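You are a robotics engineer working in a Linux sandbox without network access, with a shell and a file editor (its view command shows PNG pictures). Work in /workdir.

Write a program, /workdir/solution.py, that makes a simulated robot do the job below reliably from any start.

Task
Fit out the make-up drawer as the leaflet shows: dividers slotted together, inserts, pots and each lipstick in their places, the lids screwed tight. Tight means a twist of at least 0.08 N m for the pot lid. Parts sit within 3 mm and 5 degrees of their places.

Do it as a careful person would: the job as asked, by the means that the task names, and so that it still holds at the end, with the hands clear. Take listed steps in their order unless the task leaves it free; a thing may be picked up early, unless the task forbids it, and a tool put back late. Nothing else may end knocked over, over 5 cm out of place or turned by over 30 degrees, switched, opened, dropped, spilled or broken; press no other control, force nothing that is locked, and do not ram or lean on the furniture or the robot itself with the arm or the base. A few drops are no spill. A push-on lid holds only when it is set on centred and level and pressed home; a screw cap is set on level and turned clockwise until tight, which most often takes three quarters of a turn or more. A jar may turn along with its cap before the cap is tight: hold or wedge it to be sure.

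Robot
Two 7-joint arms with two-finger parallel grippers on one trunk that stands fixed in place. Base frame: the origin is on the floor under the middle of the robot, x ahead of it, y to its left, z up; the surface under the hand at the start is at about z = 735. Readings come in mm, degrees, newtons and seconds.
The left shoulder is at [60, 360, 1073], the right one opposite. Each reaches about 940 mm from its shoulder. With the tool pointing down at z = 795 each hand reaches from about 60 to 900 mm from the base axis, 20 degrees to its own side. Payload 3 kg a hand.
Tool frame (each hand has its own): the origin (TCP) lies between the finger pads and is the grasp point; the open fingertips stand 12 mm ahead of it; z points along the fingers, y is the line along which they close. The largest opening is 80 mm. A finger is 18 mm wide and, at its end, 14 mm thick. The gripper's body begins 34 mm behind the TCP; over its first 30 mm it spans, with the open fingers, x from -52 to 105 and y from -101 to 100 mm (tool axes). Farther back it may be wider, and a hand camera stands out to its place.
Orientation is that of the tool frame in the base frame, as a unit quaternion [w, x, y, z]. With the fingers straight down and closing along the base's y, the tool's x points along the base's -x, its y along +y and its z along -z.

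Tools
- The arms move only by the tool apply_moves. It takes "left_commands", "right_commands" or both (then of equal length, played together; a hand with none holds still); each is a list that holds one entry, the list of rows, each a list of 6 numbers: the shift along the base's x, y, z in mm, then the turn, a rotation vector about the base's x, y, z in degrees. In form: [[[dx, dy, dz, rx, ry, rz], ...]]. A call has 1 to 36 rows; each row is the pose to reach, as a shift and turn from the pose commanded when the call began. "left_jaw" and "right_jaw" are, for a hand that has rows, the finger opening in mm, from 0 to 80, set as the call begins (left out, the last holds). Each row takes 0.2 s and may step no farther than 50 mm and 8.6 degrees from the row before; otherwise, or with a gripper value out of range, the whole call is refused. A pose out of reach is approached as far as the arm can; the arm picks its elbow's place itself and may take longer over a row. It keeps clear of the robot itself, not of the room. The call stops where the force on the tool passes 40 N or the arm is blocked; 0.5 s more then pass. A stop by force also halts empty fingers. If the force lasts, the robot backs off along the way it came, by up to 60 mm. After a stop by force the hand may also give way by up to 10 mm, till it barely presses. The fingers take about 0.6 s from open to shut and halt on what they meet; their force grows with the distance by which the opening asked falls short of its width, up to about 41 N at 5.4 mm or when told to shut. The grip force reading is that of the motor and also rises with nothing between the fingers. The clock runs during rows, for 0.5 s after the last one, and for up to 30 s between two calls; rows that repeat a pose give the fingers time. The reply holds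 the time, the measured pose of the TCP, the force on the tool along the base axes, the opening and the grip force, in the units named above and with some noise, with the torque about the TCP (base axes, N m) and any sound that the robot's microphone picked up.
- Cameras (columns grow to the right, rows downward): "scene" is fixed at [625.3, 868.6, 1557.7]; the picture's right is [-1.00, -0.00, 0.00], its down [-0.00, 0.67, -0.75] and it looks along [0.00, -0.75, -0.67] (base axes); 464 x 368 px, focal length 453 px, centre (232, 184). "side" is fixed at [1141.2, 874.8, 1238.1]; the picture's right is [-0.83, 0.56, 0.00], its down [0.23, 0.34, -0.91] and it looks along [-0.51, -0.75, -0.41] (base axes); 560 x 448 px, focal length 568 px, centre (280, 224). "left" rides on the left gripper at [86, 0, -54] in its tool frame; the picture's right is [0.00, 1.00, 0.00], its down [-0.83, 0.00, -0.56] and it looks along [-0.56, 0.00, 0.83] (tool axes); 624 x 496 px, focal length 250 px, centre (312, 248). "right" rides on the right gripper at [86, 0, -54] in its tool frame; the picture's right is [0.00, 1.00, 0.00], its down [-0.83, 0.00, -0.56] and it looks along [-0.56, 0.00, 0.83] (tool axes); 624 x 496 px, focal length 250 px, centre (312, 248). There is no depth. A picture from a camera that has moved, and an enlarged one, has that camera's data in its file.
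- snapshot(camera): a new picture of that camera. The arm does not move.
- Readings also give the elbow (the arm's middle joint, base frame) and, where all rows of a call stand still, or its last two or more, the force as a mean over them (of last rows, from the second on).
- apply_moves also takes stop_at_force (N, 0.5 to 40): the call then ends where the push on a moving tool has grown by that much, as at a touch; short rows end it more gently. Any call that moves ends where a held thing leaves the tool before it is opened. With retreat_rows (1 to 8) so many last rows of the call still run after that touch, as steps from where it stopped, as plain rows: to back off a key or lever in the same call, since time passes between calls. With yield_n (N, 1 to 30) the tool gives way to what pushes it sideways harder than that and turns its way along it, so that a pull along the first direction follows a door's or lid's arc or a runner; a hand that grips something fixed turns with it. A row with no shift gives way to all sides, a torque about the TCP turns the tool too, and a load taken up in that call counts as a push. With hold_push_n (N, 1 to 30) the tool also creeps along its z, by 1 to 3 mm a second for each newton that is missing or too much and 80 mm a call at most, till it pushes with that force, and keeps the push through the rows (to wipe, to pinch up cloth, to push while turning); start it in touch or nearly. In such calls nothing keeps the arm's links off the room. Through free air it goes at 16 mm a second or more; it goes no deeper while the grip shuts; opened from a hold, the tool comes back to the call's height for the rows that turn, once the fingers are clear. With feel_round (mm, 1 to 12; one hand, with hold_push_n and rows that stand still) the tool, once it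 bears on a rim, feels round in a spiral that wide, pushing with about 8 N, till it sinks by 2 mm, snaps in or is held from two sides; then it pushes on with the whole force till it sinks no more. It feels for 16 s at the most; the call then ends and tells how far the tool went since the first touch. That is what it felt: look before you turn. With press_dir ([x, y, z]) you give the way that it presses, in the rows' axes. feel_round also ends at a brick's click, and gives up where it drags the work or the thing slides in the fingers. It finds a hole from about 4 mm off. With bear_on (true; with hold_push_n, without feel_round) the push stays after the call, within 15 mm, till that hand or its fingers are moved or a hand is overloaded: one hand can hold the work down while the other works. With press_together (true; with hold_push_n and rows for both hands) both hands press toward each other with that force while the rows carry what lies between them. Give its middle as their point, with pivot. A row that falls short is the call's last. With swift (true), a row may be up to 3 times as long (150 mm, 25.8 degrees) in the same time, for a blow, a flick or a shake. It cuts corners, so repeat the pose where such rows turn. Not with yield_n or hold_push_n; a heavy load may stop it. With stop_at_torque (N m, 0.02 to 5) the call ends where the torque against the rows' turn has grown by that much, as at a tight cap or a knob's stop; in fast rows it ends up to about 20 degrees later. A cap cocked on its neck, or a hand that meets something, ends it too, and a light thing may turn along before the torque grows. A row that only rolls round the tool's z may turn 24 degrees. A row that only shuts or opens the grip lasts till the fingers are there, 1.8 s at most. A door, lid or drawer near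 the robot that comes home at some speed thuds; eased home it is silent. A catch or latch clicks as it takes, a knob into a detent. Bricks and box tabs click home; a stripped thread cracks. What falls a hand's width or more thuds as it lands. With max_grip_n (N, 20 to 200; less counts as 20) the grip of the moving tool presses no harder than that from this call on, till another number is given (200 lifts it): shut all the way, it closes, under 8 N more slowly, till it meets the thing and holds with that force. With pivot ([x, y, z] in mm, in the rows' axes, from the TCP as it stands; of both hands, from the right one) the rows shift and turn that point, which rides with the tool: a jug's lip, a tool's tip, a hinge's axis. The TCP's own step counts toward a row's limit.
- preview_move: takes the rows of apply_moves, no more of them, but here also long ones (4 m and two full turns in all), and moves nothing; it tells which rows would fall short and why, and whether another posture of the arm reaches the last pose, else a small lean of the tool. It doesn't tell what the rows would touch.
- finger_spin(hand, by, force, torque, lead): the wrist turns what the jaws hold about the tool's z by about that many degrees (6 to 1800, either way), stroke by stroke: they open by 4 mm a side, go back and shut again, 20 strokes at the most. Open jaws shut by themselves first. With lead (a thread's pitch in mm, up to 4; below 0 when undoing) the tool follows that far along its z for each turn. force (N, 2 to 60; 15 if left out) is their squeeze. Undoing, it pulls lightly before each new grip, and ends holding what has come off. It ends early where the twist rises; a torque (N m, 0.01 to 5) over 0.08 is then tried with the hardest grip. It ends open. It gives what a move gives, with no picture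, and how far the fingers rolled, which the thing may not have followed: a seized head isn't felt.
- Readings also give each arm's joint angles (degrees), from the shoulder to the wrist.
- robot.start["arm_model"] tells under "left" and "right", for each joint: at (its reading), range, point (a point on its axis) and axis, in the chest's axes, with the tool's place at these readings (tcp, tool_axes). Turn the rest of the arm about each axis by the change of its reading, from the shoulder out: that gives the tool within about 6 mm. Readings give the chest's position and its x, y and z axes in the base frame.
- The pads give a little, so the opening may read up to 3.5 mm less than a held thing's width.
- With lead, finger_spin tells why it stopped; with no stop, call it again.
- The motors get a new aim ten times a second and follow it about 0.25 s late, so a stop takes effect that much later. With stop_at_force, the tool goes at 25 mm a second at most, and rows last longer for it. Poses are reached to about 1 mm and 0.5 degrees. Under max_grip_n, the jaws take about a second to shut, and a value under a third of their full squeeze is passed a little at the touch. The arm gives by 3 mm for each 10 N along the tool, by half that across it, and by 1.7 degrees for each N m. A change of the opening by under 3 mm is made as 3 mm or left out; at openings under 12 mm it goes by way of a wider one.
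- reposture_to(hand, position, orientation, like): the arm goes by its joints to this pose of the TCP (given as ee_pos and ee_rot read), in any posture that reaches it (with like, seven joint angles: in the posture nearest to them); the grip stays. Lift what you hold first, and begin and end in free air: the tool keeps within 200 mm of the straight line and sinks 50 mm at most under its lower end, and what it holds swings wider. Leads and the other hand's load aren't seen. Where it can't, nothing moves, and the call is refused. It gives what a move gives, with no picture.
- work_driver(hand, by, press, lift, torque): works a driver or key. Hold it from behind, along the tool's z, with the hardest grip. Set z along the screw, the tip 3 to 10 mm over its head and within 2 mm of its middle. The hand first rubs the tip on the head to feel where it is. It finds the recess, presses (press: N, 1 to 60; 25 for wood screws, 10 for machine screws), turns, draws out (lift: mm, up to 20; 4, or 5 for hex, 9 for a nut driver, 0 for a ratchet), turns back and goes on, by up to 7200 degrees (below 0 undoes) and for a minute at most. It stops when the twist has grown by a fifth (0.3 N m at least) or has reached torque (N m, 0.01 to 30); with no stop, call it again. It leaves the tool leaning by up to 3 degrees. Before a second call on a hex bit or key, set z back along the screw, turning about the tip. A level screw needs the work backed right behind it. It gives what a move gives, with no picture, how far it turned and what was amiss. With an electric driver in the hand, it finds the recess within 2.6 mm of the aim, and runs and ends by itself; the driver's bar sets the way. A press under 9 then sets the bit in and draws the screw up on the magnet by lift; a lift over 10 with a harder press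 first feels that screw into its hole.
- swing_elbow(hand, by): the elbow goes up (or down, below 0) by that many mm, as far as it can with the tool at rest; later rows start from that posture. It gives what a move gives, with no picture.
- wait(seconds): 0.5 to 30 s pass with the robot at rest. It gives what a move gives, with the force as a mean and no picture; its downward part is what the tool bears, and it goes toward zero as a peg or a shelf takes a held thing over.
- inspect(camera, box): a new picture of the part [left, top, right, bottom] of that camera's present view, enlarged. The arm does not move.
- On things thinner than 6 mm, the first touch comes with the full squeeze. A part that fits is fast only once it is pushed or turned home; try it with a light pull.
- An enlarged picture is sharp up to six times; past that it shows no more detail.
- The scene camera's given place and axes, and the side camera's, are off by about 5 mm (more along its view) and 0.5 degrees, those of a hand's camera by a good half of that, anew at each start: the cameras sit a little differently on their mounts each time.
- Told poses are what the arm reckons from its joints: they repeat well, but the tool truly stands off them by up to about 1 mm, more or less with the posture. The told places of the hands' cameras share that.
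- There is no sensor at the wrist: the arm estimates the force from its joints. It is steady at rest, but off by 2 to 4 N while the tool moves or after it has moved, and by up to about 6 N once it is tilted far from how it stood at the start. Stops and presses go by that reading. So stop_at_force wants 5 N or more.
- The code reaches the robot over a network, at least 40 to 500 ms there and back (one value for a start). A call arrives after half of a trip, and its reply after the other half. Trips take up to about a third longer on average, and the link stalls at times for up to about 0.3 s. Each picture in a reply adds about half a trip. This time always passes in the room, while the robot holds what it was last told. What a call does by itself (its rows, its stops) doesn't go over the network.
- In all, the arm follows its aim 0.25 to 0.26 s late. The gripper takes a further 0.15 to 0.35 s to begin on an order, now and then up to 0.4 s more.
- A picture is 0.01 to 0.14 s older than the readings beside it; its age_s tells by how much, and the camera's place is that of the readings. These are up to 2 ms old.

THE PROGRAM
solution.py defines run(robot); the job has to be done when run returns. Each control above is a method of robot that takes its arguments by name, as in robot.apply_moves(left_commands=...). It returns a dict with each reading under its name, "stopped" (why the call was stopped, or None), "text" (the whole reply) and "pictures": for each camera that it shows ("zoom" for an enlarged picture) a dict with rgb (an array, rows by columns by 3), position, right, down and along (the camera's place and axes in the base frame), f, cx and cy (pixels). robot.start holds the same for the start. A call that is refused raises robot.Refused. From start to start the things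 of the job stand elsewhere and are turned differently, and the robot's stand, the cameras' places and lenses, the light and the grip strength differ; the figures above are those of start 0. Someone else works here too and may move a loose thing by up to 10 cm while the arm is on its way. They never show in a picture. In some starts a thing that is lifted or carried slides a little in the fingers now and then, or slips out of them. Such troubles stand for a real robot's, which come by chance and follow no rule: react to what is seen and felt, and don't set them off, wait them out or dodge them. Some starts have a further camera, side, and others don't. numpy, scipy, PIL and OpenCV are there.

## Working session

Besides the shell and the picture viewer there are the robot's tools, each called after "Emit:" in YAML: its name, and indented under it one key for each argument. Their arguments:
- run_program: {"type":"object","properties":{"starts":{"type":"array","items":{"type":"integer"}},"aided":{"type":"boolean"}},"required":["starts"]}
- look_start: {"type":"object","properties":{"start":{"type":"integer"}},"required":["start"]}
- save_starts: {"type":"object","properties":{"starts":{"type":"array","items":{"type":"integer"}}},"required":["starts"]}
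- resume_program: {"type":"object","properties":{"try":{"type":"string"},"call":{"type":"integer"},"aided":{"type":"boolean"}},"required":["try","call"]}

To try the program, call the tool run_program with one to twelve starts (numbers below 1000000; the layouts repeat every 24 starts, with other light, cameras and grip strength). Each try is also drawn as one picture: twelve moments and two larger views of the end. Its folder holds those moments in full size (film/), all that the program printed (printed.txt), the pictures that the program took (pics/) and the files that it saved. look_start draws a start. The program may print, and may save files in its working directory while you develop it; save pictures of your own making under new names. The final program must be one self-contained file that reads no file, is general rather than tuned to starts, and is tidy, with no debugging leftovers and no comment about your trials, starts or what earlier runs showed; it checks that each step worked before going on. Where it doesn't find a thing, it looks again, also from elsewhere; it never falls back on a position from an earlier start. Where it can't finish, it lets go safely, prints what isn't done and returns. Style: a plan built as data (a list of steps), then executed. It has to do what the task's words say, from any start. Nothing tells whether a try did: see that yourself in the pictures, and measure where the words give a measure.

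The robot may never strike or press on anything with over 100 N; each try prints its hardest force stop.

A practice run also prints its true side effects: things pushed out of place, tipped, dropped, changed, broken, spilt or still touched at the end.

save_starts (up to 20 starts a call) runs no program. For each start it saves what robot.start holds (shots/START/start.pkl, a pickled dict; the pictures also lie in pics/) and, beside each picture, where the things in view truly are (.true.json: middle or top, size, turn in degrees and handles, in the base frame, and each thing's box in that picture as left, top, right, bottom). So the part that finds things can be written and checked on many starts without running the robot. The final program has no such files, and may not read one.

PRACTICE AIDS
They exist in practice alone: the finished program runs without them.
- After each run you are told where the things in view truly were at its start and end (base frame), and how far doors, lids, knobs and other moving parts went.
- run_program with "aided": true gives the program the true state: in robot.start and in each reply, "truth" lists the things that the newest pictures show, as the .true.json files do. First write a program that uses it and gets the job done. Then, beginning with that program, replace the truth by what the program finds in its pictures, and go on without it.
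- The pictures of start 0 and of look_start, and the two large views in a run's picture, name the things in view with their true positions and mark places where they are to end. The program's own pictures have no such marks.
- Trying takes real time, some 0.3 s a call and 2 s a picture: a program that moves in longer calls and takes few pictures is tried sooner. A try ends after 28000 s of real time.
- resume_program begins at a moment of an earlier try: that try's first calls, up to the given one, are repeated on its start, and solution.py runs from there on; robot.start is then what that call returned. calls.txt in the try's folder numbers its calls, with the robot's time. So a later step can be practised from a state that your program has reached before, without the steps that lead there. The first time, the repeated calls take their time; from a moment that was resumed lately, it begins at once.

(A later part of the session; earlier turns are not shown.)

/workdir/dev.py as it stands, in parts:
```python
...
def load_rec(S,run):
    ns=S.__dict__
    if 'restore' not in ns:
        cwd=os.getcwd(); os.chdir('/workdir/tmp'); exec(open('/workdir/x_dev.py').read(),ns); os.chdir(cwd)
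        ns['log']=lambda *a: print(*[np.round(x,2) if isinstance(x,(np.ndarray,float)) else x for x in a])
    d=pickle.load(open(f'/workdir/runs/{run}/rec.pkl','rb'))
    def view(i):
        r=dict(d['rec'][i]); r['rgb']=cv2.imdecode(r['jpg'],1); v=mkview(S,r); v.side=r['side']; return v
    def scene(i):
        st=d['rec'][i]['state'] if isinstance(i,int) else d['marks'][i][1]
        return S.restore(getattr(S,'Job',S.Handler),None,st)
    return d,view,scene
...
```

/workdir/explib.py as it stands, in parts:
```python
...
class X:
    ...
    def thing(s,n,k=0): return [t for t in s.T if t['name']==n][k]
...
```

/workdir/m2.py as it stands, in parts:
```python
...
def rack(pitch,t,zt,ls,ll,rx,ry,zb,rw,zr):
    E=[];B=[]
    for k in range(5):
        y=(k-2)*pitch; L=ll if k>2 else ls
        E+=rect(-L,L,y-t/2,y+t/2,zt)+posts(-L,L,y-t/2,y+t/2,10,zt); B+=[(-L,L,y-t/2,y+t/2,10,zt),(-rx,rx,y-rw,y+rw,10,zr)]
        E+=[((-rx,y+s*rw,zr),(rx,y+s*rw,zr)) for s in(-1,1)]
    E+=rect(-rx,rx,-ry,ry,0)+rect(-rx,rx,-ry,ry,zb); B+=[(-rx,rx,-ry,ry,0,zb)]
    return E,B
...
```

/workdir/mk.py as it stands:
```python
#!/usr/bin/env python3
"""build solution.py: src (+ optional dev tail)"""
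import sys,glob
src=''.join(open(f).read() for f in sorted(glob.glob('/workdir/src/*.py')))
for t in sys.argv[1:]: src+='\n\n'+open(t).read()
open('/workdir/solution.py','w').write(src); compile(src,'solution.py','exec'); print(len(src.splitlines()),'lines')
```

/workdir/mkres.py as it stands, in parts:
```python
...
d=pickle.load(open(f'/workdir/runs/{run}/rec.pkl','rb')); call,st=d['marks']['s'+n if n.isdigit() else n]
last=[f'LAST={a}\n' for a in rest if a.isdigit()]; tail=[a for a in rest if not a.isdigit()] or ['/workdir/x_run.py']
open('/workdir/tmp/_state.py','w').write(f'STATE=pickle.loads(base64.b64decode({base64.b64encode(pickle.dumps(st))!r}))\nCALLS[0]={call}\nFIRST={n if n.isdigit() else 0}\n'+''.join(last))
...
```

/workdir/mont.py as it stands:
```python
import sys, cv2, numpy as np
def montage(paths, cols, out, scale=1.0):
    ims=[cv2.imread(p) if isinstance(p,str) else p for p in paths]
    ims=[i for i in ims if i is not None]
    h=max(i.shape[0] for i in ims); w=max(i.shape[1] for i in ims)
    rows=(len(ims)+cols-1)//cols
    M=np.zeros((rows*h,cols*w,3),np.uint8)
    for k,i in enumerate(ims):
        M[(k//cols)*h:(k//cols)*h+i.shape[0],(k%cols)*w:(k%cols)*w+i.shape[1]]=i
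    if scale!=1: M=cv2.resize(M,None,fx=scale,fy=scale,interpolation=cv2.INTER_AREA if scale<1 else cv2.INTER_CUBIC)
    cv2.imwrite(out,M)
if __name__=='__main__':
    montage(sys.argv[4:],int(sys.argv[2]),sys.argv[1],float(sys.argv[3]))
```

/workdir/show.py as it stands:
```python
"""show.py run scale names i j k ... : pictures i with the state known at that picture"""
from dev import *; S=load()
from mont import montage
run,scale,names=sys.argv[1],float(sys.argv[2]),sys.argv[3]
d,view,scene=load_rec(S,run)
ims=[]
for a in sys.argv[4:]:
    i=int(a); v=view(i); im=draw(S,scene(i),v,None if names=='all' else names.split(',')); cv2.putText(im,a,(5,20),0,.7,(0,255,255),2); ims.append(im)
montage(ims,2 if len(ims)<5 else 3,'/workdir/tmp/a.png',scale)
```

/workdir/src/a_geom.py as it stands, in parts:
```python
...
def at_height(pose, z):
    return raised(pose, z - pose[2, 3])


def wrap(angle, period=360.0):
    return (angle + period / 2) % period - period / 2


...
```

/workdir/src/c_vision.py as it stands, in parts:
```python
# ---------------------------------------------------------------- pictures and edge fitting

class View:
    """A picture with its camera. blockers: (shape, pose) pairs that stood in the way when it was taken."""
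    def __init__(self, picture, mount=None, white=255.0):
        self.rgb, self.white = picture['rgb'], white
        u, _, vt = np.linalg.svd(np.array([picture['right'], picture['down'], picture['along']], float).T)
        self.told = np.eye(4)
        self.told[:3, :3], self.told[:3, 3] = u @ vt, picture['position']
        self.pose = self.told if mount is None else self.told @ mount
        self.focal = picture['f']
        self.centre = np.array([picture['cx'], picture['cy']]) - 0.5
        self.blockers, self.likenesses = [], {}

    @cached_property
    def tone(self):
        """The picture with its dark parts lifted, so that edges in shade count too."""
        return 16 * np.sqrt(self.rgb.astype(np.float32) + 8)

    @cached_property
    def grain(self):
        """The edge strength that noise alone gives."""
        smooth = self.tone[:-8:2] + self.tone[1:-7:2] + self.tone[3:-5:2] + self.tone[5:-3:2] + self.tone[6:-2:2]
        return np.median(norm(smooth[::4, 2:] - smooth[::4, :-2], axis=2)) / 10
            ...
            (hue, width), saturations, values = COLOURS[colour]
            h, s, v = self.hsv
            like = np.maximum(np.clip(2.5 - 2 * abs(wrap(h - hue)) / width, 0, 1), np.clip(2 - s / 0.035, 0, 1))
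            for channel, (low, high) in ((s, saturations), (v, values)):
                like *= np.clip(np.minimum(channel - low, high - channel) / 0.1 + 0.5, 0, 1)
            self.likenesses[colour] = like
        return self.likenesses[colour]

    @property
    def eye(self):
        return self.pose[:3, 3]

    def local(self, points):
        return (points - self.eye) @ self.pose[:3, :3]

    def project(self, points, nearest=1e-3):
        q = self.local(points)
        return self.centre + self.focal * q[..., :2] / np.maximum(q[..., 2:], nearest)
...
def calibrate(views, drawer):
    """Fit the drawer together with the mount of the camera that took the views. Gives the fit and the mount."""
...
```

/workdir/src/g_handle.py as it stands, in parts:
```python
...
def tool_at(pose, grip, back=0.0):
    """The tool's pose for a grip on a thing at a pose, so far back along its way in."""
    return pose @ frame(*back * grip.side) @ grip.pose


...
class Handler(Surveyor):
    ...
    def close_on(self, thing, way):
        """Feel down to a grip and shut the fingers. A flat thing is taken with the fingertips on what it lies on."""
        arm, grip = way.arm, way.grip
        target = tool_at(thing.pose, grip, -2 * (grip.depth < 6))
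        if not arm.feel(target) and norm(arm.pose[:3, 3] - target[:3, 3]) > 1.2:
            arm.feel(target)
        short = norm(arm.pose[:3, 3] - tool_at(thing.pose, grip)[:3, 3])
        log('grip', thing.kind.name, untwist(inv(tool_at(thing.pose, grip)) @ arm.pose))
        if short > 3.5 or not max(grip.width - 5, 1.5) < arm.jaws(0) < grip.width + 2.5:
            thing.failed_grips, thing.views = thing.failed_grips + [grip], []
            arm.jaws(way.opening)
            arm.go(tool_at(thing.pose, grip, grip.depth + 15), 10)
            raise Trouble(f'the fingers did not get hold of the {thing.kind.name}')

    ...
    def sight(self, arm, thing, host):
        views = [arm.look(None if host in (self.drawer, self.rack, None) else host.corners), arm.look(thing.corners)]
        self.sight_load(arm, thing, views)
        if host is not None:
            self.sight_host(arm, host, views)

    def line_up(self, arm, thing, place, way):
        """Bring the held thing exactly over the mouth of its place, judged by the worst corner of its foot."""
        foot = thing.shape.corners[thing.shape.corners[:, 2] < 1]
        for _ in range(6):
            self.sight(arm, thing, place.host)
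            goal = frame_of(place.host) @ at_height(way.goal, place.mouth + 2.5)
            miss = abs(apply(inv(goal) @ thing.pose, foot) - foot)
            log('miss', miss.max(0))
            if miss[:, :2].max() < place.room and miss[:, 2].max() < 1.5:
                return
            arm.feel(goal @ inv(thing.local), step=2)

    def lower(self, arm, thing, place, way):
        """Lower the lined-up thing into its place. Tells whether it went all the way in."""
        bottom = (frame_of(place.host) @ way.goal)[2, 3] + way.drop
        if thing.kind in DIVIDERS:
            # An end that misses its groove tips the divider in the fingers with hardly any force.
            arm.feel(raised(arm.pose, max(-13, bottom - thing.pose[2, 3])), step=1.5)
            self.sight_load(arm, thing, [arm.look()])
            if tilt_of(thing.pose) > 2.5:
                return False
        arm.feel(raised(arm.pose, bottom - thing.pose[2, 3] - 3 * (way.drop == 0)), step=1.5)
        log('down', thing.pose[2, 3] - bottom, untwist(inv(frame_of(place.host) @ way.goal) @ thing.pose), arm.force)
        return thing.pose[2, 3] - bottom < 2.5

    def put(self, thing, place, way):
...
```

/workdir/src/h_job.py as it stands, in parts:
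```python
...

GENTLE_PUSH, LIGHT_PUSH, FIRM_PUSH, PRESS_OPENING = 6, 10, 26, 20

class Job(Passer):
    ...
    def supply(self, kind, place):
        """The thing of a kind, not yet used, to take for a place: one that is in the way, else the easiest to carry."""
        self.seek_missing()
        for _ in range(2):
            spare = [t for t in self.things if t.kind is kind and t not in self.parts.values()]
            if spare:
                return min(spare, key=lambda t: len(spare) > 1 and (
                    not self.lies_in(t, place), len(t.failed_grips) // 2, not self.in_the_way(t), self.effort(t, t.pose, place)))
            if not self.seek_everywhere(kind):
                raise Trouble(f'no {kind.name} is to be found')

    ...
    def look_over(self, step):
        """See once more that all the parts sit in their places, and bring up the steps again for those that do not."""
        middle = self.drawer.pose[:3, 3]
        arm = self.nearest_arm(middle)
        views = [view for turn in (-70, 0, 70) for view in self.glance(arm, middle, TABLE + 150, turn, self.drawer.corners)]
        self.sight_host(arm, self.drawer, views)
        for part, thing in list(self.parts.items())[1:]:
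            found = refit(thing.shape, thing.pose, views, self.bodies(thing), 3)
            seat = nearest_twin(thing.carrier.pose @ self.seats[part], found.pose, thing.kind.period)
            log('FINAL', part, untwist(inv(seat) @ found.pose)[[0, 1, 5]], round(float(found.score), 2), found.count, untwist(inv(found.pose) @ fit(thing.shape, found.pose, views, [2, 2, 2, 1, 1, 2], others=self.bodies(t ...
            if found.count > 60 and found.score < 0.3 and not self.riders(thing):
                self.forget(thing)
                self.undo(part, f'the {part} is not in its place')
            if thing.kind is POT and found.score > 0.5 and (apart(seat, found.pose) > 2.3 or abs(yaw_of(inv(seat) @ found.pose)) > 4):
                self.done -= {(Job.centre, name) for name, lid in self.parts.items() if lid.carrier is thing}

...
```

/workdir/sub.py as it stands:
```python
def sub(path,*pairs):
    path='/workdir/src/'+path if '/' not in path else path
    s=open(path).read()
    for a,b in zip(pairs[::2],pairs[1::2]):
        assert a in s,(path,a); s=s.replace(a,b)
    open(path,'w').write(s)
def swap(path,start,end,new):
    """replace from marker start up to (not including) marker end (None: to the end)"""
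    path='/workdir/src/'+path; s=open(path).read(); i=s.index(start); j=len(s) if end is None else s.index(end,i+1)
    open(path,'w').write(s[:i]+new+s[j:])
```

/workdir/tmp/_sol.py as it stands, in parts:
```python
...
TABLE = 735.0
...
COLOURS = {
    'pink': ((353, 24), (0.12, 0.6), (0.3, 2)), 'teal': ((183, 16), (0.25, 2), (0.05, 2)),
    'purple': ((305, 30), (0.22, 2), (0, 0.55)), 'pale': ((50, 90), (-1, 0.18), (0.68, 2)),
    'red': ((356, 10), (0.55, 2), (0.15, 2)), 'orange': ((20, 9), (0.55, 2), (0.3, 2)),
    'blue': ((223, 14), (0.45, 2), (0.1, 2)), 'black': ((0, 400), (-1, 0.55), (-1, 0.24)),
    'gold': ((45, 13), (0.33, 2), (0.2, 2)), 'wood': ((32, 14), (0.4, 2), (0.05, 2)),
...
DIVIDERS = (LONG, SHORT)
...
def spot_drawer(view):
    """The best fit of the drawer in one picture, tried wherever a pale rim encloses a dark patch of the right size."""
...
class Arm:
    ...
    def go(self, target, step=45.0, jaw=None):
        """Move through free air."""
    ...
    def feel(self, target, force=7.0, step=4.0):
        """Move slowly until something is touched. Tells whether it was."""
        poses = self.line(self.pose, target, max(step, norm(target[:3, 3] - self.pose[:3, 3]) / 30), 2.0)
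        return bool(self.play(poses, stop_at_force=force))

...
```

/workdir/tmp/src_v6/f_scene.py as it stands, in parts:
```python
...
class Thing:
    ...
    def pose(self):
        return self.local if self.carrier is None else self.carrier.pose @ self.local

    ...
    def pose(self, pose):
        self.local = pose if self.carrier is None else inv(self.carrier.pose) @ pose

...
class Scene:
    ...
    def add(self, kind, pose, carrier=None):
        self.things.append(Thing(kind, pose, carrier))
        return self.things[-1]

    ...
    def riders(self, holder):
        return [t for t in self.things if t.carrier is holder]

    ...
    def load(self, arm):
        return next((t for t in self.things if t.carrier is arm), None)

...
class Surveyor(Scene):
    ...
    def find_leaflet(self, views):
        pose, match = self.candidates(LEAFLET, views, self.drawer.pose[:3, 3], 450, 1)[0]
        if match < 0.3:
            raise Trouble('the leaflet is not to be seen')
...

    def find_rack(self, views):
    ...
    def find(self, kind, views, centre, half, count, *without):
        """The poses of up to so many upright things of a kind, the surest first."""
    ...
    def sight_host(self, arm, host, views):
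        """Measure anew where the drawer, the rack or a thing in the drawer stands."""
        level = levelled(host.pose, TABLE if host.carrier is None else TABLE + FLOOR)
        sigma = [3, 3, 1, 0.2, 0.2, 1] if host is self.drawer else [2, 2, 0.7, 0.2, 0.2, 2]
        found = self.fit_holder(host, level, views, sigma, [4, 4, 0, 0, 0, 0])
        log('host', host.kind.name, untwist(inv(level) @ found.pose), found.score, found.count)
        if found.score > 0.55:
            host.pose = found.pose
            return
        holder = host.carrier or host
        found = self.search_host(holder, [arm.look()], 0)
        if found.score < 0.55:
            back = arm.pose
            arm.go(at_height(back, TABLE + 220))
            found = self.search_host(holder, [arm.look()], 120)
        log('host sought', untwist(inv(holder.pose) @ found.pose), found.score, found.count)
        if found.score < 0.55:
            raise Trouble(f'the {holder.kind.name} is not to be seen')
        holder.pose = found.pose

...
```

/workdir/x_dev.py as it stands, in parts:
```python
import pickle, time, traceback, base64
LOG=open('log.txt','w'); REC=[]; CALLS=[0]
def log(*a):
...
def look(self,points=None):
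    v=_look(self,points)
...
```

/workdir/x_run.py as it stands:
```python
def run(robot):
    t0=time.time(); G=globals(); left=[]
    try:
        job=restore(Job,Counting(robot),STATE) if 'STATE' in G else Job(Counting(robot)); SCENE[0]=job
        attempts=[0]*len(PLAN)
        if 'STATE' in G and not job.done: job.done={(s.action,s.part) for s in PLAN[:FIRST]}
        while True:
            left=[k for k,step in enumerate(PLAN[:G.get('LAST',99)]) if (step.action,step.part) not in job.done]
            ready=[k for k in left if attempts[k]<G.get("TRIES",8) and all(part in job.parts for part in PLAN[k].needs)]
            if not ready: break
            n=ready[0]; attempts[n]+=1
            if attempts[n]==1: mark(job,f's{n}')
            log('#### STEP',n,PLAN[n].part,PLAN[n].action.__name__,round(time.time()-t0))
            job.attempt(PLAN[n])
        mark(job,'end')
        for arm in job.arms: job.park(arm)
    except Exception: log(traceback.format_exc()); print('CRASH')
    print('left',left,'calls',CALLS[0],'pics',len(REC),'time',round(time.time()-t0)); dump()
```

```bash
cd /workdir; awk -F'[][/]' '$2>=120 && $2<=240' runs/046_start31/log.txt | cut -c1-200 | grep -v "watch" | head -90
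```

```text
[120/39] grip long divider [ 0.    0.71 -0.18  0.08 -0.13  0.22]
[126/41] load  [-0.06  0.07  0.03  0.3  -0.05  0.13] 0.92 0.61 354 3.5
[126/41] host drawer [-0.34 -0.25  0.5  -0.27  0.01 -0.22] 0.86 1731
[130/43] load  [-0.02  0.36  0.34  0.32  0.09  0.38] 0.9 0.61 354 3.5
[130/43] host drawer [ 0.2   0.25  0.33 -0.2  -0.   -0.02] 0.87 1459
[130/43] miss [0.83 0.37 0.83]
[133/45] load  [-0.04  0.11  0.05  0.3  -0.02  0.15] 0.81 0.6 354 3.5
[133/45] host drawer [-0.   -0.02  0.4  -0.2   0.    0.  ] 0.87 1451
[133/45] miss [0.81 1.05 0.97]
[136/47] load  [-0.03  0.23 -0.04  0.31 -0.05  0.26] 0.87 0.59 354 3.5
[136/47] host drawer [-0.2   0.11  0.33 -0.2  -0.    0.  ] 0.85 1448
[136/47] miss [0.41 0.47 0.36]
[138/48] load SLID [-0.03  0.03 -0.02  0.15 -0.03  0.12] 0.88 0.57 [-1.21  0.16  5.67  0.09 -6.73  0.27] 0.9 0.64 132 3.5
[138/48] RETRY
[141/50] load  [-0.08 -0.1   0.05  0.25  0.03 -0.13] 0.89 0.65 268 3.5
[143/52] load  [-0.07 -0.11  0.08  0.25  0.04 -0.17] 0.85 0.65 268 3.5
[143/52] host drawer [ 0.13 -0.22  0.46 -0.22 -0.02 -0.  ] 0.86 1485
[143/52] miss [ 1.82  0.83 29.12]
[146/54] load  [ 0.17 -0.14 -0.05  0.25 -0.   -0.18] 0.94 0.63 268 3.5
[146/54] host drawer [ 0.21  0.08  0.18 -0.26 -0.09 -0.01] 0.89 1351
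[146/54] miss [0.48 0.5  0.83]
[148/55] load  [ 0.09 -0.12  0.02  0.12  0.01 -0.11] 0.92 0.66 132 3.5
[149/55] down 4.8 [-0.86 -0.3  10.8  -0.56 -0.32  0.12] [-0.3 -2.2  2.9]
[149/55] RETRY
[152/57] load SLID [ 0.41 -0.11  0.62  0.16  0.12 -0.19] 0.92 0.61 [ 0.45 -0.14 -2.89  0.29 -3.22 -0.16] 0.97 0.63 264 3.5
[154/59] load  [ 0.02  0.03 -0.05  0.2   0.01  0.02] 0.98 0.63 264 3.5
[154/59] host drawer [-0.64 -0.06  0.77 -0.26 -0.13 -0.09] 0.9 1385
[154/59] miss [1.71 0.27 8.97]
[157/61] load  [ 0.01 -0.01 -0.05  0.18  0.01  0.02] 0.96 0.64 264 3.5
[157/61] host drawer [ 0.23  0.03  0.3  -0.28 -0.1   0.01] 0.9 1338
[157/61] miss [0.27 0.61 0.47]
[160/63] load  [ 0.01 -0.01 -0.07  0.19  0.   -0.  ] 0.97 0.64 264 3.5
[160/63] host drawer [-0.25  0.14  0.5  -0.25 -0.09  0.01] 0.91 1366
[160/63] miss [0.3  0.63 1.09]
[163/65] load  [ 0.02  0.01 -0.05  0.22  0.   -0.07] 0.99 0.63 264 3.5
[163/65] host drawer [ 0.22  0.11  0.41 -0.26 -0.09 -0.01] 0.9 1332
[163/65] miss [0.5  0.52 0.95]
[165/66] load  [ 0.01  0.02 -0.    0.12  0.   -0.05] 0.98 0.65 129 3.5
[166/66] down 2.6 [-0.51  0.25  8.6  -0.26 -0.29  0.22] [-0.6 -0.5  3.8]
[166/66] RETRY
[169/68] load SLID [-1.2   0.   -0.25  0.17 -0.05 -0.03] 0.93 0.64 [-0.03 -0.   -1.43  0.2   0.35 -0.03] 1. 0.65 272 3.5
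[171/70] load  [ 0.01 -0.01 -0.11  0.12 -0.01  0.03] 1. 0.66 274 3.5
[171/70] host drawer [-0.31 -0.17  0.29 -0.26 -0.07  0.02] 0.9 1382
[171/70] miss [0.59 0.54 2.36]
[174/72] load  [ 0.01 -0.01 -0.    0.11  0.01  0.04] 1. 0.66 274 3.5
[174/72] host drawer [ 0.    0.    0.24 -0.26 -0.07  0.  ] 0.9 1382
[174/72] miss [0.6  0.56 2.35]
[177/74] load  [ 0.11 -0.01  0.06  0.05  0.03  0.13] 1. 0.66 272 3.5
[177/74] host drawer [-0.03  0.09  0.47 -0.26 -0.11 -0.02] 0.91 1380
[177/74] miss [0.19 0.65 1.85]
[180/76] load  [ 0.   -0.01 -0.08  0.1  -0.    0.06] 0.98 0.66 274 3.5
[180/76] host drawer [-0.03  0.03  0.43 -0.27 -0.1   0.  ] 0.89 1374
[180/76] miss [0.17 1.28 0.16]
[183/78] load  [-0.    0.01 -0.08  0.12 -0.    0.07] 0.99 0.66 274 3.5
[183/78] host drawer [ 0.16  0.04  0.4  -0.26 -0.1  -0.  ] 0.91 1371
[183/78] miss [0.5  0.83 0.34]
[186/80] load  [-0.01  0.   -0.08  0.07  0.    0.16] 1. 0.68 274 3.5
[186/80] host drawer [-0.08 -0.2   0.39 -0.26 -0.1  -0.  ] 0.9 1377
[186/80] miss [0.62 0.5  0.43]
[189/81] load SLID [-0.89  0.01 -0.05  0.09 -0.    0.04] 0.82 0.6 [0.31 0.01 1.09 0.07 1.53 0.04] 0.95 0.66 134 3.5
[190/81] down 24.88 [-1.46  1.69 30.89  0.3   2.29 -0.06] [ 0.5 -0.6  0.2]
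[190/81] RETRY
[193/83] load  [-1.55  0.02  0.06  0.1   0.04  0.04] 0.8 0.62 278 3.5
[193/83] TROUBLE front long divider the long divider did not go in
[198/85] load  [ 0.36 -0.02  0.58  0.11  0.15 -0.05] 0.89 0.66 267 3.5
[198/85] host rack [ 0.26 -0.08  0.2  -0.04  0.01 -0.03] 0.93 1240
[202/87] load  [0.37 0.06 0.46 0.06 0.13 0.06] 0.94 0.6 266 3.5
[202/87] host rack [-0.05 -0.11 -0.01 -0.1  -0.01  0.01] 0.88 903
[202/87] miss [0.83 0.91 2.24]
[205/89] load  [0.25 0.1  0.33 0.01 0.09 0.21] 0.92 0.62 268 3.5
[205/89] host rack [-0.29 -0.51  0.15 -0.12 -0.02  0.05] 0.9 879
[205/89] miss [0.08 0.66 0.51]
[208/91] load  [0.17 0.07 0.33 0.01 0.09 0.18] 0.89 0.63 268 3.5
[208/91] host rack [-0.08 -0.75  0.2  -0.12  0.03 -0.07] 0.89 892
[208/91] miss [0.04 0.5  0.32]
[210/92] load  [-1.24  0.02 -0.08  0.01 -0.02 -0.04] 0.95 0.61 127 3.5
[211/92] down 1.57 [-2.01  0.85  1.57  0.25 -0.15 -0.12] [ 0.6 -0.5  2.2]
[214/92] #### STEP 2 front long divider fit_in 1235
[215/92] way long divider left cost 3.4 at [-45.    0.   23.3] pitch 0 stretch [661, 643] 13. 13 6.
[217/93] host rack [-0.29  0.31  0.34 -0.04  0.13 -0.07] 0.86 1026
[217/93] relook long divider [-0.37 -0.09  0.    0.   -0.   -0.1 ] 0.9 311
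[220/95] host rack [ 0.23 -0.08  0.25 -0.05  0.03  0.02] 0.9 847
[220/95] relook long divider [-0.15  0.03  0.    0.   -0.   -0.03] 0.93 269
[221/95] grip long divider [-0.16  0.3   0.14  0.11 -0.31 -0.47]
[227/97] load  [0.01 0.07 0.12 0.34 0.15 0.12] 0.89 0.6 356 3.5
[227/97] host drawer [-0.59  0.26  0.48 -0.26 -0.01  0.08] 0.87 1751
[231/99] load  [-0.01  0.1  -0.12  0.27  0.16  0.14] 0.89 0.62 356 3.5
[231/99] host drawer [ 0.01 -0.08  0.32 -0.2   0.    0.  ] 0.86 1456
[231/99] miss [1.06 1.6  0.27]
[234/101] load  [-0.02  0.09  0.02  0.39  0.02  0.07] 0.93 0.61 356 3.5
```

```bash
cd /workdir; awk -F'[][/]' '$2>=935 && $2<=1040' runs/046_start19/log.txt | cut -c1-170 | grep -v "watch" | head -60; echo;  awk -F'[][/]' '$2>=1090 && $2<=1112' runs/046_start30/log.txt | cut -c1-170
```

```text
[935/335] host drawer [-0.18  0.3   0.61 -0.34 -0.1  -0.05] 0.85 619
[936/336] pot [-0.71  0.54 -0.43  0.34  0.12 -6.08] 0.96 147
[940/336] rub left 0 -22 26 off [ 1.42 -0.5 ] [-3.1 -5.4 24.2]
[945/337] host drawer [-0.36 -0.17  0.62 -0.33 -0.07 -0.01] 0.86 632
[946/338] pot [-0.83  0.52 -0.48  0.33  0.09 -5.93] 0.99 147
[950/338]    stopped: stopped in row 5 (left hand): the force on the tool passed its limit at 40 N (the readings are from after the stop); the commanded pose is now the m
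[950/338] rub left 0 -22 26 off [ 3.32 -1.86] [ 0.2 -0.5  4.9]
[951/338] == mark s28
[951/338] #### STEP 28 front left lid centre 2044
[955/339] host drawer [ 0.19  0.01  0.72 -0.32 -0.09  0.  ] 0.86 628
[956/340] pot [-0.81  0.65 -0.52  0.31  0.11 -5.9 ] 0.97 147
[960/340] rub left 0 5.9 6 off [0.7  0.28] [ 1.1 -3.2  6.9]
[965/341] host drawer [-0.17  0.03  0.59 -0.34 -0.1   0.  ] 0.85 629
[966/342] pot [-0.1   0.64 -0.35  0.34  0.11 -3.14] 0.97 151
[970/342] rub left 0 3.14 6 off [0.1  0.27] [1.8 0.4 7.3]
[975/343] host drawer [-0.07  0.03  0.68 -0.32 -0.12 -0.01] 0.85 620
[976/344] pot [-0.13  0.29 -0.41  0.32  0.12 -0.92] 0.97 160
[976/344] == mark s29
[976/344] #### STEP 29 front right lid fit_in 2067
[977/344] way lid left cost 4.41 at [ 7.17  0.   17.21] pitch -21 stretch [304, 405] 49. 43. 0.
[981/345] relook lid [-1.11 -0.97  0.   -0.    0.   -0.  ] 0.97 69
[984/347] relook lid [ 0.07 -0.16  0.   -0.    0.   -0.  ] 0.96 69
[985/347] grip lid [ 3.65 -0.32 -8.23  0.09 -0.27  0.13]
[987/347] TROUBLE front right lid the fingers did not get hold of the lid
[988/347] #### STEP 29 front right lid fit_in 2078
[989/347] way lid left cost 6.42 at [ 7.17  0.   17.21] pitch -21 stretch [303, 405] 49. 43. 0.
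[991/348] relook lid [-0.05  0.03  0.   -0.    0.   -0.  ] 0.96 69
[994/350] relook lid [ 0.06  0.09  0.   -0.    0.   -0.  ] 0.96 69
[995/350] grip lid [ 2.47  0.06 -4.83  0.09 -0.27  0.13]
[997/350] TROUBLE front right lid the fingers did not get hold of the lid
[998/350] #### STEP 29 front right lid fit_in 2086
[1000/350] way lid right cost 6.73 at [ 1.53  1.53 17.59] pitch -28 stretch [655, 671] 49. 43. 0.
[1003/351] relook lid [ 0.62  0.36  0.    0.   -0.   -0.  ] 0.97 69
[1006/353] relook lid [ 0.02  0.23 -0.    0.   -0.   -0.  ] 0.99 69
[1008/353] grip lid [-0.88  0.48  0.42  0.    0.18 -0.09]
[1015/355] load  [ 1.24  0.75  0.4  -0.04  0.64  0.09] 0.98 0.6 107 39.1
[1015/355] host pot [ 2.45  1.06 -0.38  0.02 -0.03  0.05] 0.94 98
[1019/357] load  [ 1.24  0.75  0.52 -0.09  0.72  0.09] 0.99 0.6 118 39.1
[1019/357] host pot [0.  2.5 0.  0.  0.  0. ] 0. 2
[1020/358] host sought [-0.6   2.48 -0.66  0.32  0.12 -0.02] 0.81 773
[1020/358] miss [1.85 1.5  1.9 ]
[1023/360] load  [ 1.2   0.79  0.57 -0.1   0.72  0.11] 0.99 0.6 118 39.1
[1023/360] host pot [ 0.   1.5  0.   0.   0.  -0. ] 0. 6
[1024/361] host sought [ 0.24 -0.01  0.   -0.    0.   -0.  ] 0.87 755
[1024/361] miss [0.21 0.59 0.37]
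[1027/363] load  [ 1.18  0.88  0.58 -0.12  0.7  -0.03] 0.98 0.6 115 39.1
[1027/363] host pot [-2.82 -0.23  0.04  0.01 -0.01 -0.29] 1. 54
[1027/363] miss [2.44 0.32 1.15]
[1030/365] load  [ 1.17  0.84  0.55 -0.12  0.66 -0.05] 0.98 0.6 117 39.1
[1030/365] host pot [ 3.02  1.25  0.02  0.   -0.   -0.  ] 0.68 19
[1030/365] miss [2.7  1.21 0.25]
[1033/367] load  [ 1.23  0.76  0.59 -0.07  0.77  0.1 ] 0.99 0.59 118 39.1
[1033/367] host pot [ 0.  0.  0.  0.  0. -0.] 0. 0
[1034/368] host sought [-0.23  0.05  0.    0.   -0.    0.01] 0.92 777
[1034/368] miss [0.38 0.27 0.43]
[1035/368] down 0.17 [-0.91 -1.71  0.17  0.16 -0.23 -0.1 ] [-1.2 -3.6  6. ]
[1037/368]   short right [ 0.03  0.01 -0.1 ] [ 0.4 -0.8 -3.6]
[1040/370] host drawer [ 0.31 -0.14 -0.24 -0.06 -0.06 -0.01] 0.84 1156
[1040/370] check lid [-0.29  0.28  0.99  0.   -0.05 -0.  ] 0.84 140
[1040/370] == mark s30

[1091/379] host drawer [-0.54 -0.19  0.53 -0.16  0.02 -0.07] 0.88 529
[1092/380] pot [-0.96  0.09 -0.47  0.16 -0.01 -6.73] 0.94 110
[1094/380] height 1120 26.3
[1095/380] == mark s31
[1095/380] #### STEP 31 front right lid tighten 2165
[1099/381] host drawer [ 0.16 -0.62  1.2  -0.26 -0.04 -0.1 ] 0.8 664
[1100/382] pot [-1.2   1.11 -1.3   0.26  0.05 -6.86] 0.96 95
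[1104/382]    stopped: stopped in row 5 (left hand): the force on the tool passed its limit at 40 N (the readings are from after the stop); the commanded pose is now the 
[1104/382] rub left 0 -22 26 off [ 3.65 -0.27] [-1.6  0.3  1. ]
[1109/383] host drawer [ 0.03 -0.12  1.05 -0.26 -0.06  0.03] 0.79 675
[1110/384] pot [-1.07  0.81 -1.19  0.25  0.07 -7.16] 0.99 96
```

```bash
cd /workdir; python3 - <<'E'
import glob,re,numpy as np,collections
H=collections.defaultdict(list); D=collections.defaultdict(list)
for f in glob.glob('runs/04[56]_start*/log.txt'):
    for l in open(f):
        m=re.search(r'\] host (pot|lipstick stand|drawer|rack) \[(.*)\] (\S+) (\d+)',l)
        if m: H[m[1]].append([*map(float,m[2].split()),float(m[3]),int(m[4])])
        m=re.search(r'\] check (.*) \[(.*)\] (\S+) (\d+)',l)
        if m: D[m[1].split()[-1]].append([*map(float,m[2].split()),float(m[3]),int(m[4])])
np.set_printoptions(precision=2,suppress=True,linewidth=200)
for k,a in H.items():
    a=np.array(a); print(k,len(a),'count pct',np.percentile(a[:,7],[0,5,10,25,50]),'score',np.percentile(a[:,6],[0,5,10,50]))
for k,a in D.items():
    a=np.array(a); print('check',k,len(a),'max',abs(a[:,:6]).max(0),'count',np.percentile(a[:,7],[0,10,50]),'score',np.percentile(a[:,6],[0,10,50]))
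E
python3 show.py 046_start19 1 all 345 346 354 356 362 364
```

```text
rack 89 count pct [528.  565.6 627.6 669.  839. ] score [0.74 0.81 0.83 0.9 ]
drawer 946 count pct [331.  425.  489.  603.5 717.5] score [0.6  0.71 0.76 0.86]
lipstick stand 139 count pct [136.  167.8 175.8 195.  228. ] score [0.74 0.88 0.9  0.96]
pot 166 count pct [ 0.   21.25 31.   36.   45.  ] score [0.   0.73 0.88 0.97]
check divider 40 max [0.72 0.42 0.79 0.04 0.13 0.23] count [120. 124. 128.] score [0.69 0.73 0.97]
check caddy 8 max [1.33 1.14 1.36 0.09 0.12 1.51] count [306.  307.4 313. ] score [0.86 0.88 0.94]
check pad 8 max [1.91 1.4  2.44 0.44 0.32 0.39] count [460.  461.4 485. ] score [0.73 0.76 0.82]
check stand 8 max [0.91 1.85 0.8  0.37 0.07 1.1 ] count [510.  511.4 578. ] score [0.92 0.95 0.97]
check lipstick 32 max [3.41 2.95 0.67 0.1  0.1  5.  ] count [111.  118.1 133. ] score [0.7  0.73 0.82]
check pot 32 max [1.64 2.   0.57 0.34 0.27 0.58] count [168.  202.4 260. ] score [0.85 0.93 0.96]
check lid 32 max [1.97 2.26 1.68 0.15 0.2  0.  ] count [138. 144. 144.] score [0.81 0.84 0.92]
```

View /workdir/tmp/a.png

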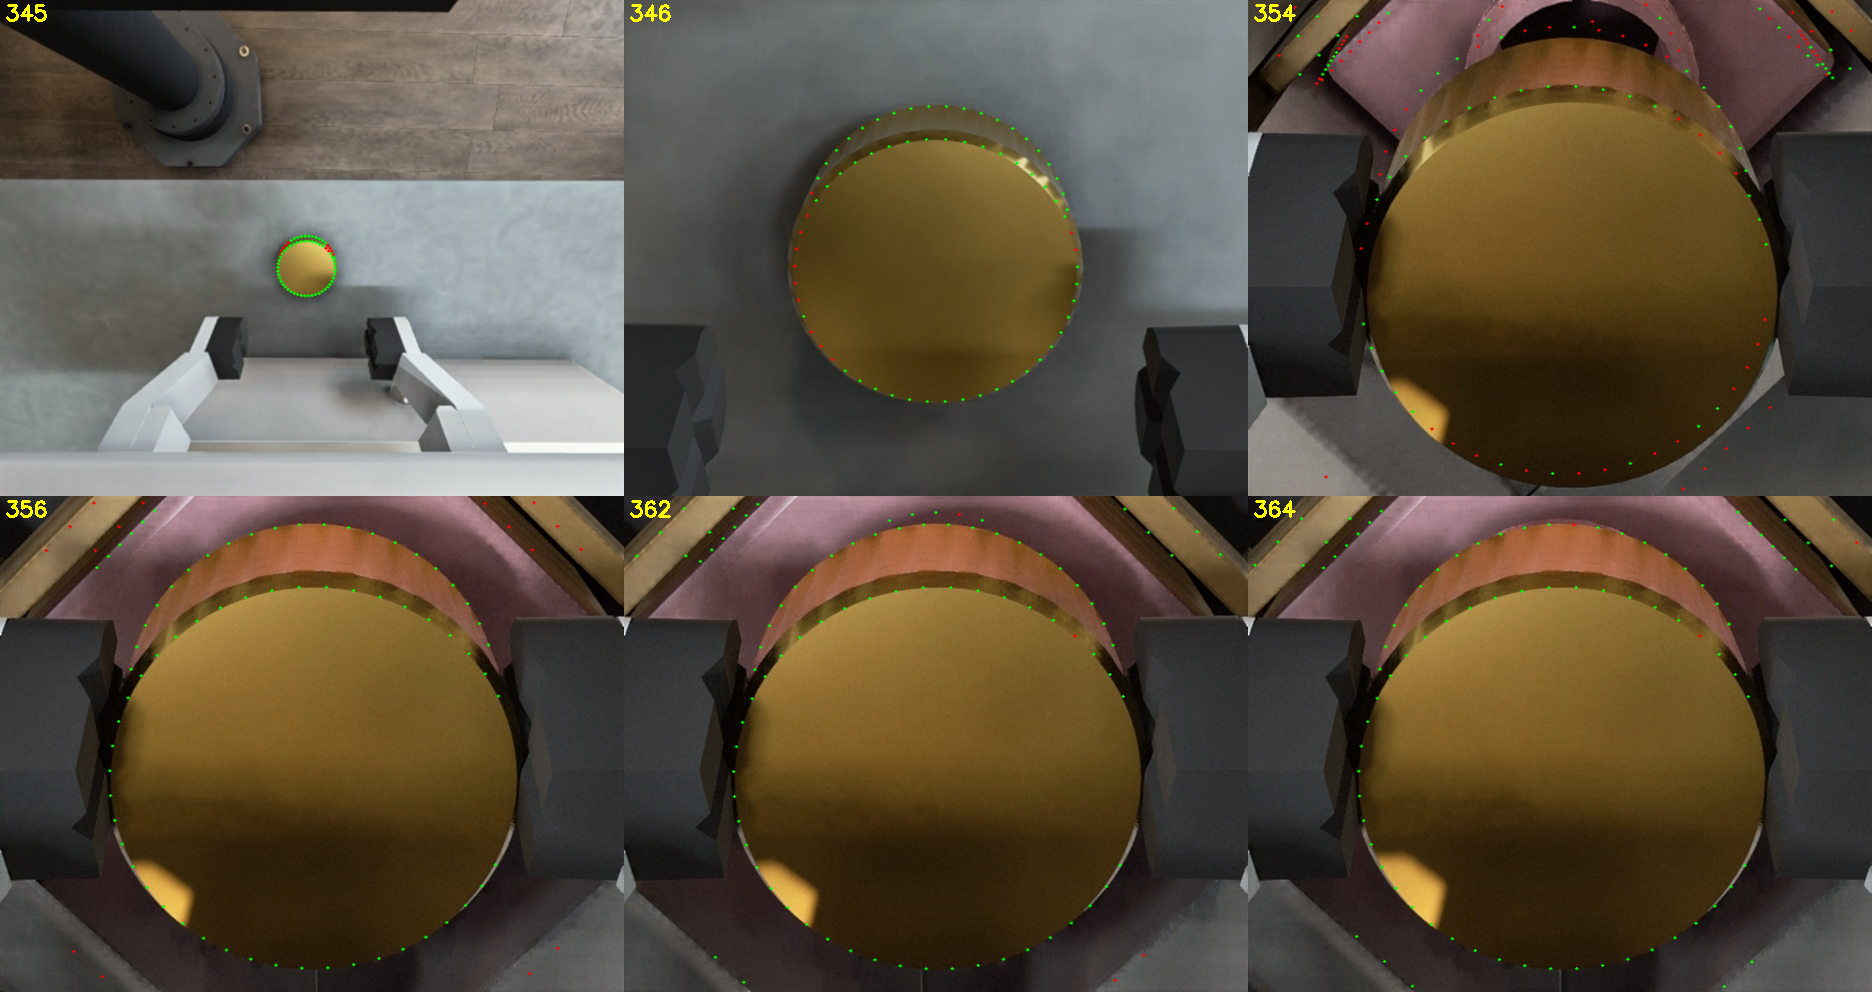

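```bash
cd /workdir; python3 - <<'E'
from sub import *
swap('c_vision.py','    @cached_property\n    def hsv','    @property\n    def eye','''    @lru_cache(48)
    def likeness(self, colour):
        """How much each pixel looks like a colour, from 0 to 1."""
        (hue, width), saturations, values = COLOURS[colour]
        h, s, v = cv2.split(cv2.cvtColor((self.rgb / self.white).astype(np.float32), cv2.COLOR_RGB2HSV))
        like = np.maximum(np.clip(2.5 - 2 * abs(wrap(h - hue)) / width, 0, 1), np.clip(2 - s / 0.035, 0, 1))
        for channel, (low, high) in ((s, saturations), (v, values)):
            like *= np.clip(np.minimum(channel - low, high - channel) / 0.1 + 0.5, 0, 1)
        return like

''')
sub('c_vision.py','self.blockers, self.likenesses = [], {}','self.blockers = []')
sub('g_handle.py','''        if not arm.feel(target) and norm(arm.pose[:3, 3] - target[:3, 3]) > 1.2:
            arm.feel(target)
        short = norm(arm.pose[:3, 3] - tool_at(thing.pose, grip)[:3, 3])
''','''        for _ in range(2):
            touched = arm.feel(target)
            short = norm(arm.pose[:3, 3] - tool_at(thing.pose, grip)[:3, 3])
            if short < (3 if touched or grip.depth < 6 else 1.2):
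                break
''','''        return thing.pose[2, 3] - bottom < 2.5
''','''        # A divider that is well down in its grooves finds the rest of the way by itself, or is pressed home.
        return thing.pose[2, 3] < max(bottom + 2.5, TABLE + (place.mouth - 25) * (thing.kind in DIVIDERS))
''','''        self.sight(arm, thing, place.host)
        arm.go(at_height(frame_of''','''        if place.host and place.host.carrier:
            self.sight_host(arm, place.host.carrier, [arm.look()])
        self.sight(arm, thing, place.host)
        arm.go(at_height(frame_of''')
sub('f_scene.py','''        if found.score > 0.55:
            host.pose = found.pose''','''        if found.score > 0.55 and found.count > 25:
            host.pose = found.pose''')
sub('h_job.py','6, 10, 26, 20','6, 10, 24, 20','''            if found.count > 60 and found.score < 0.3''','''            if found.score > 0.5 and self.riders(thing):
                thing.pose = found.pose
            if found.count > 60 and found.score < 0.3''')
sub('/workdir/x_run.py',"'time',round(time.time()-t0))","'time',round(time.time()-t0),'cpu',round(time.process_time()),'MB',resource.getrusage(0).ru_maxrss//1024)","PLAN[n].action.__name__,round(time.time()-t0))","PLAN[n].action.__name__,'cpu',round(time.process_time()),'MB',resource.getrusage(0).ru_maxrss//1024,round(time.time()-t0))")
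sub('/workdir/x_dev.py','import pickle,','import resource, pickle,')
E
cat t16.py | head -30; cat > t40.py <<'E'
"""memory and cpu of the survey's computing, replayed on recorded pictures"""
import resource,time
from dev import *; S=load(); d,view,scene=load_rec(S,'046_start19'); S.log=lambda *a:None
n=sum(r['call']<=d['marks']['s1'][0] for r in d['rec'])
def rep(s): print(s,'cpu',round(time.process_time(),1),'MB',resource.getrusage(0).ru_maxrss//1024)
sc=scene('s1'); V=[view(i) for i in range(n)]; rep(f'loaded {n}')
sc.things=[sc.drawer]; 
S.spot_drawer(S.View(pickle.load(open('shots/19/start.pkl','rb'))['pictures']['scene'])); rep('spot')
for arm in sc.arms:
    W=[v for v in V if v.side==arm.side]; sc.calibrate(arm,W[:6]); sc.calibrate(arm,W); rep('calib')
sc.leaflet=sc.find_leaflet(V); rep('leaflet'); sc.find_rack(V); rep('rack')
for kind,count in S.STOCK:
    for p in sc.find(kind,V,sc.drawer.pose[:3,3],540,count): sc.add(kind,p)
    rep(kind.name)
E
python3 t40.py
```

```text
"""offline plan with fake motions"""
from t13 import *
for s in map(int,sys.argv[1:]):
    j=scene(s); out=[]; t0=time.time(); j.park=lambda a:None; j.seek_missing=lambda:None
    for a in j.arms: a.reaches=lambda w:True
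    def shift(path): out.append('S(%d,%d)'%tuple(np.round(S.untwist(np.linalg.inv(j.rack.pose)@path[-1])[[1,5]]))); j.rack.pose=path[-1]
    def put(t,pl,w):
        c=j.effort(t,t.pose,pl); out.append('%s%.0f'%(w.arm.side[0],c)+('p%d'%round(S.pitch_of(w.grip.pose)) if abs(S.pitch_of(w.grip.pose))>15 else '')+('R' if pl.host in (None,j.rack) else ''))
        t.hand_to(pl.host); t.local=w.goal
    j.shift_rack=shift; j.put=put; j.pick=lambda t,w:None
    for step in S.PLAN[1:(9 if s!=99 else 17)]:
        pl=j.place_of(step); t=j.supply(step.kind,pl)
        try: j.carry(t,pl)
        except S.Trouble as e: out.append('FAIL'); t.hand_to(pl.host); t.local=pl.pose
        j.parts[step.part]=t
    print(s,' '.join(out),'%.0fs'%(time.time()-t0),flush=True)
loaded 22 cpu 0.8 MB 149
spot cpu 1.1 MB 175
calib cpu 5.3 MB 224
calib cpu 8.0 MB 249
leaflet cpu 9.9 MB 282
rack cpu 13.7 MB 332
pot cpu 18.9 MB 349
pin caddy cpu 20.4 MB 349
ring pad cpu 23.3 MB 357
lipstick stand cpu 35.8 MB 360
red lipstick cpu 38.4 MB 360
orange lipstick cpu 40.9 MB 360
blue lipstick cpu 43.6 MB 360
black lipstick cpu 45.9 MB 360
lid cpu 46.7 MB 360
```

```bash
cd /workdir; python3 mk.py x_dev.py x_run.py
cat > rep.sh <<'E'
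#!/bin/bash
# rep.sh RUNPREFIX: short report of each log
for d in runs/$1_start*; do echo "== $d $(grep -c RETRY $d/log.txt) retries, $(grep -c SLID $d/log.txt) slid"; grep -E "TROUBLE|UNWIND|LET GO|\] sought|chain|stopped|TEXT|Trace|Error|relay|nudge" $d/log.txt | sed 's/; the commanded pose.*//; s/(the readings.*//; s/ in rack.*//' | cut -c1-${2:-150} | head -${3:-30}; done
E
chmod +x rep.sh
```

```text
2260 lines
```

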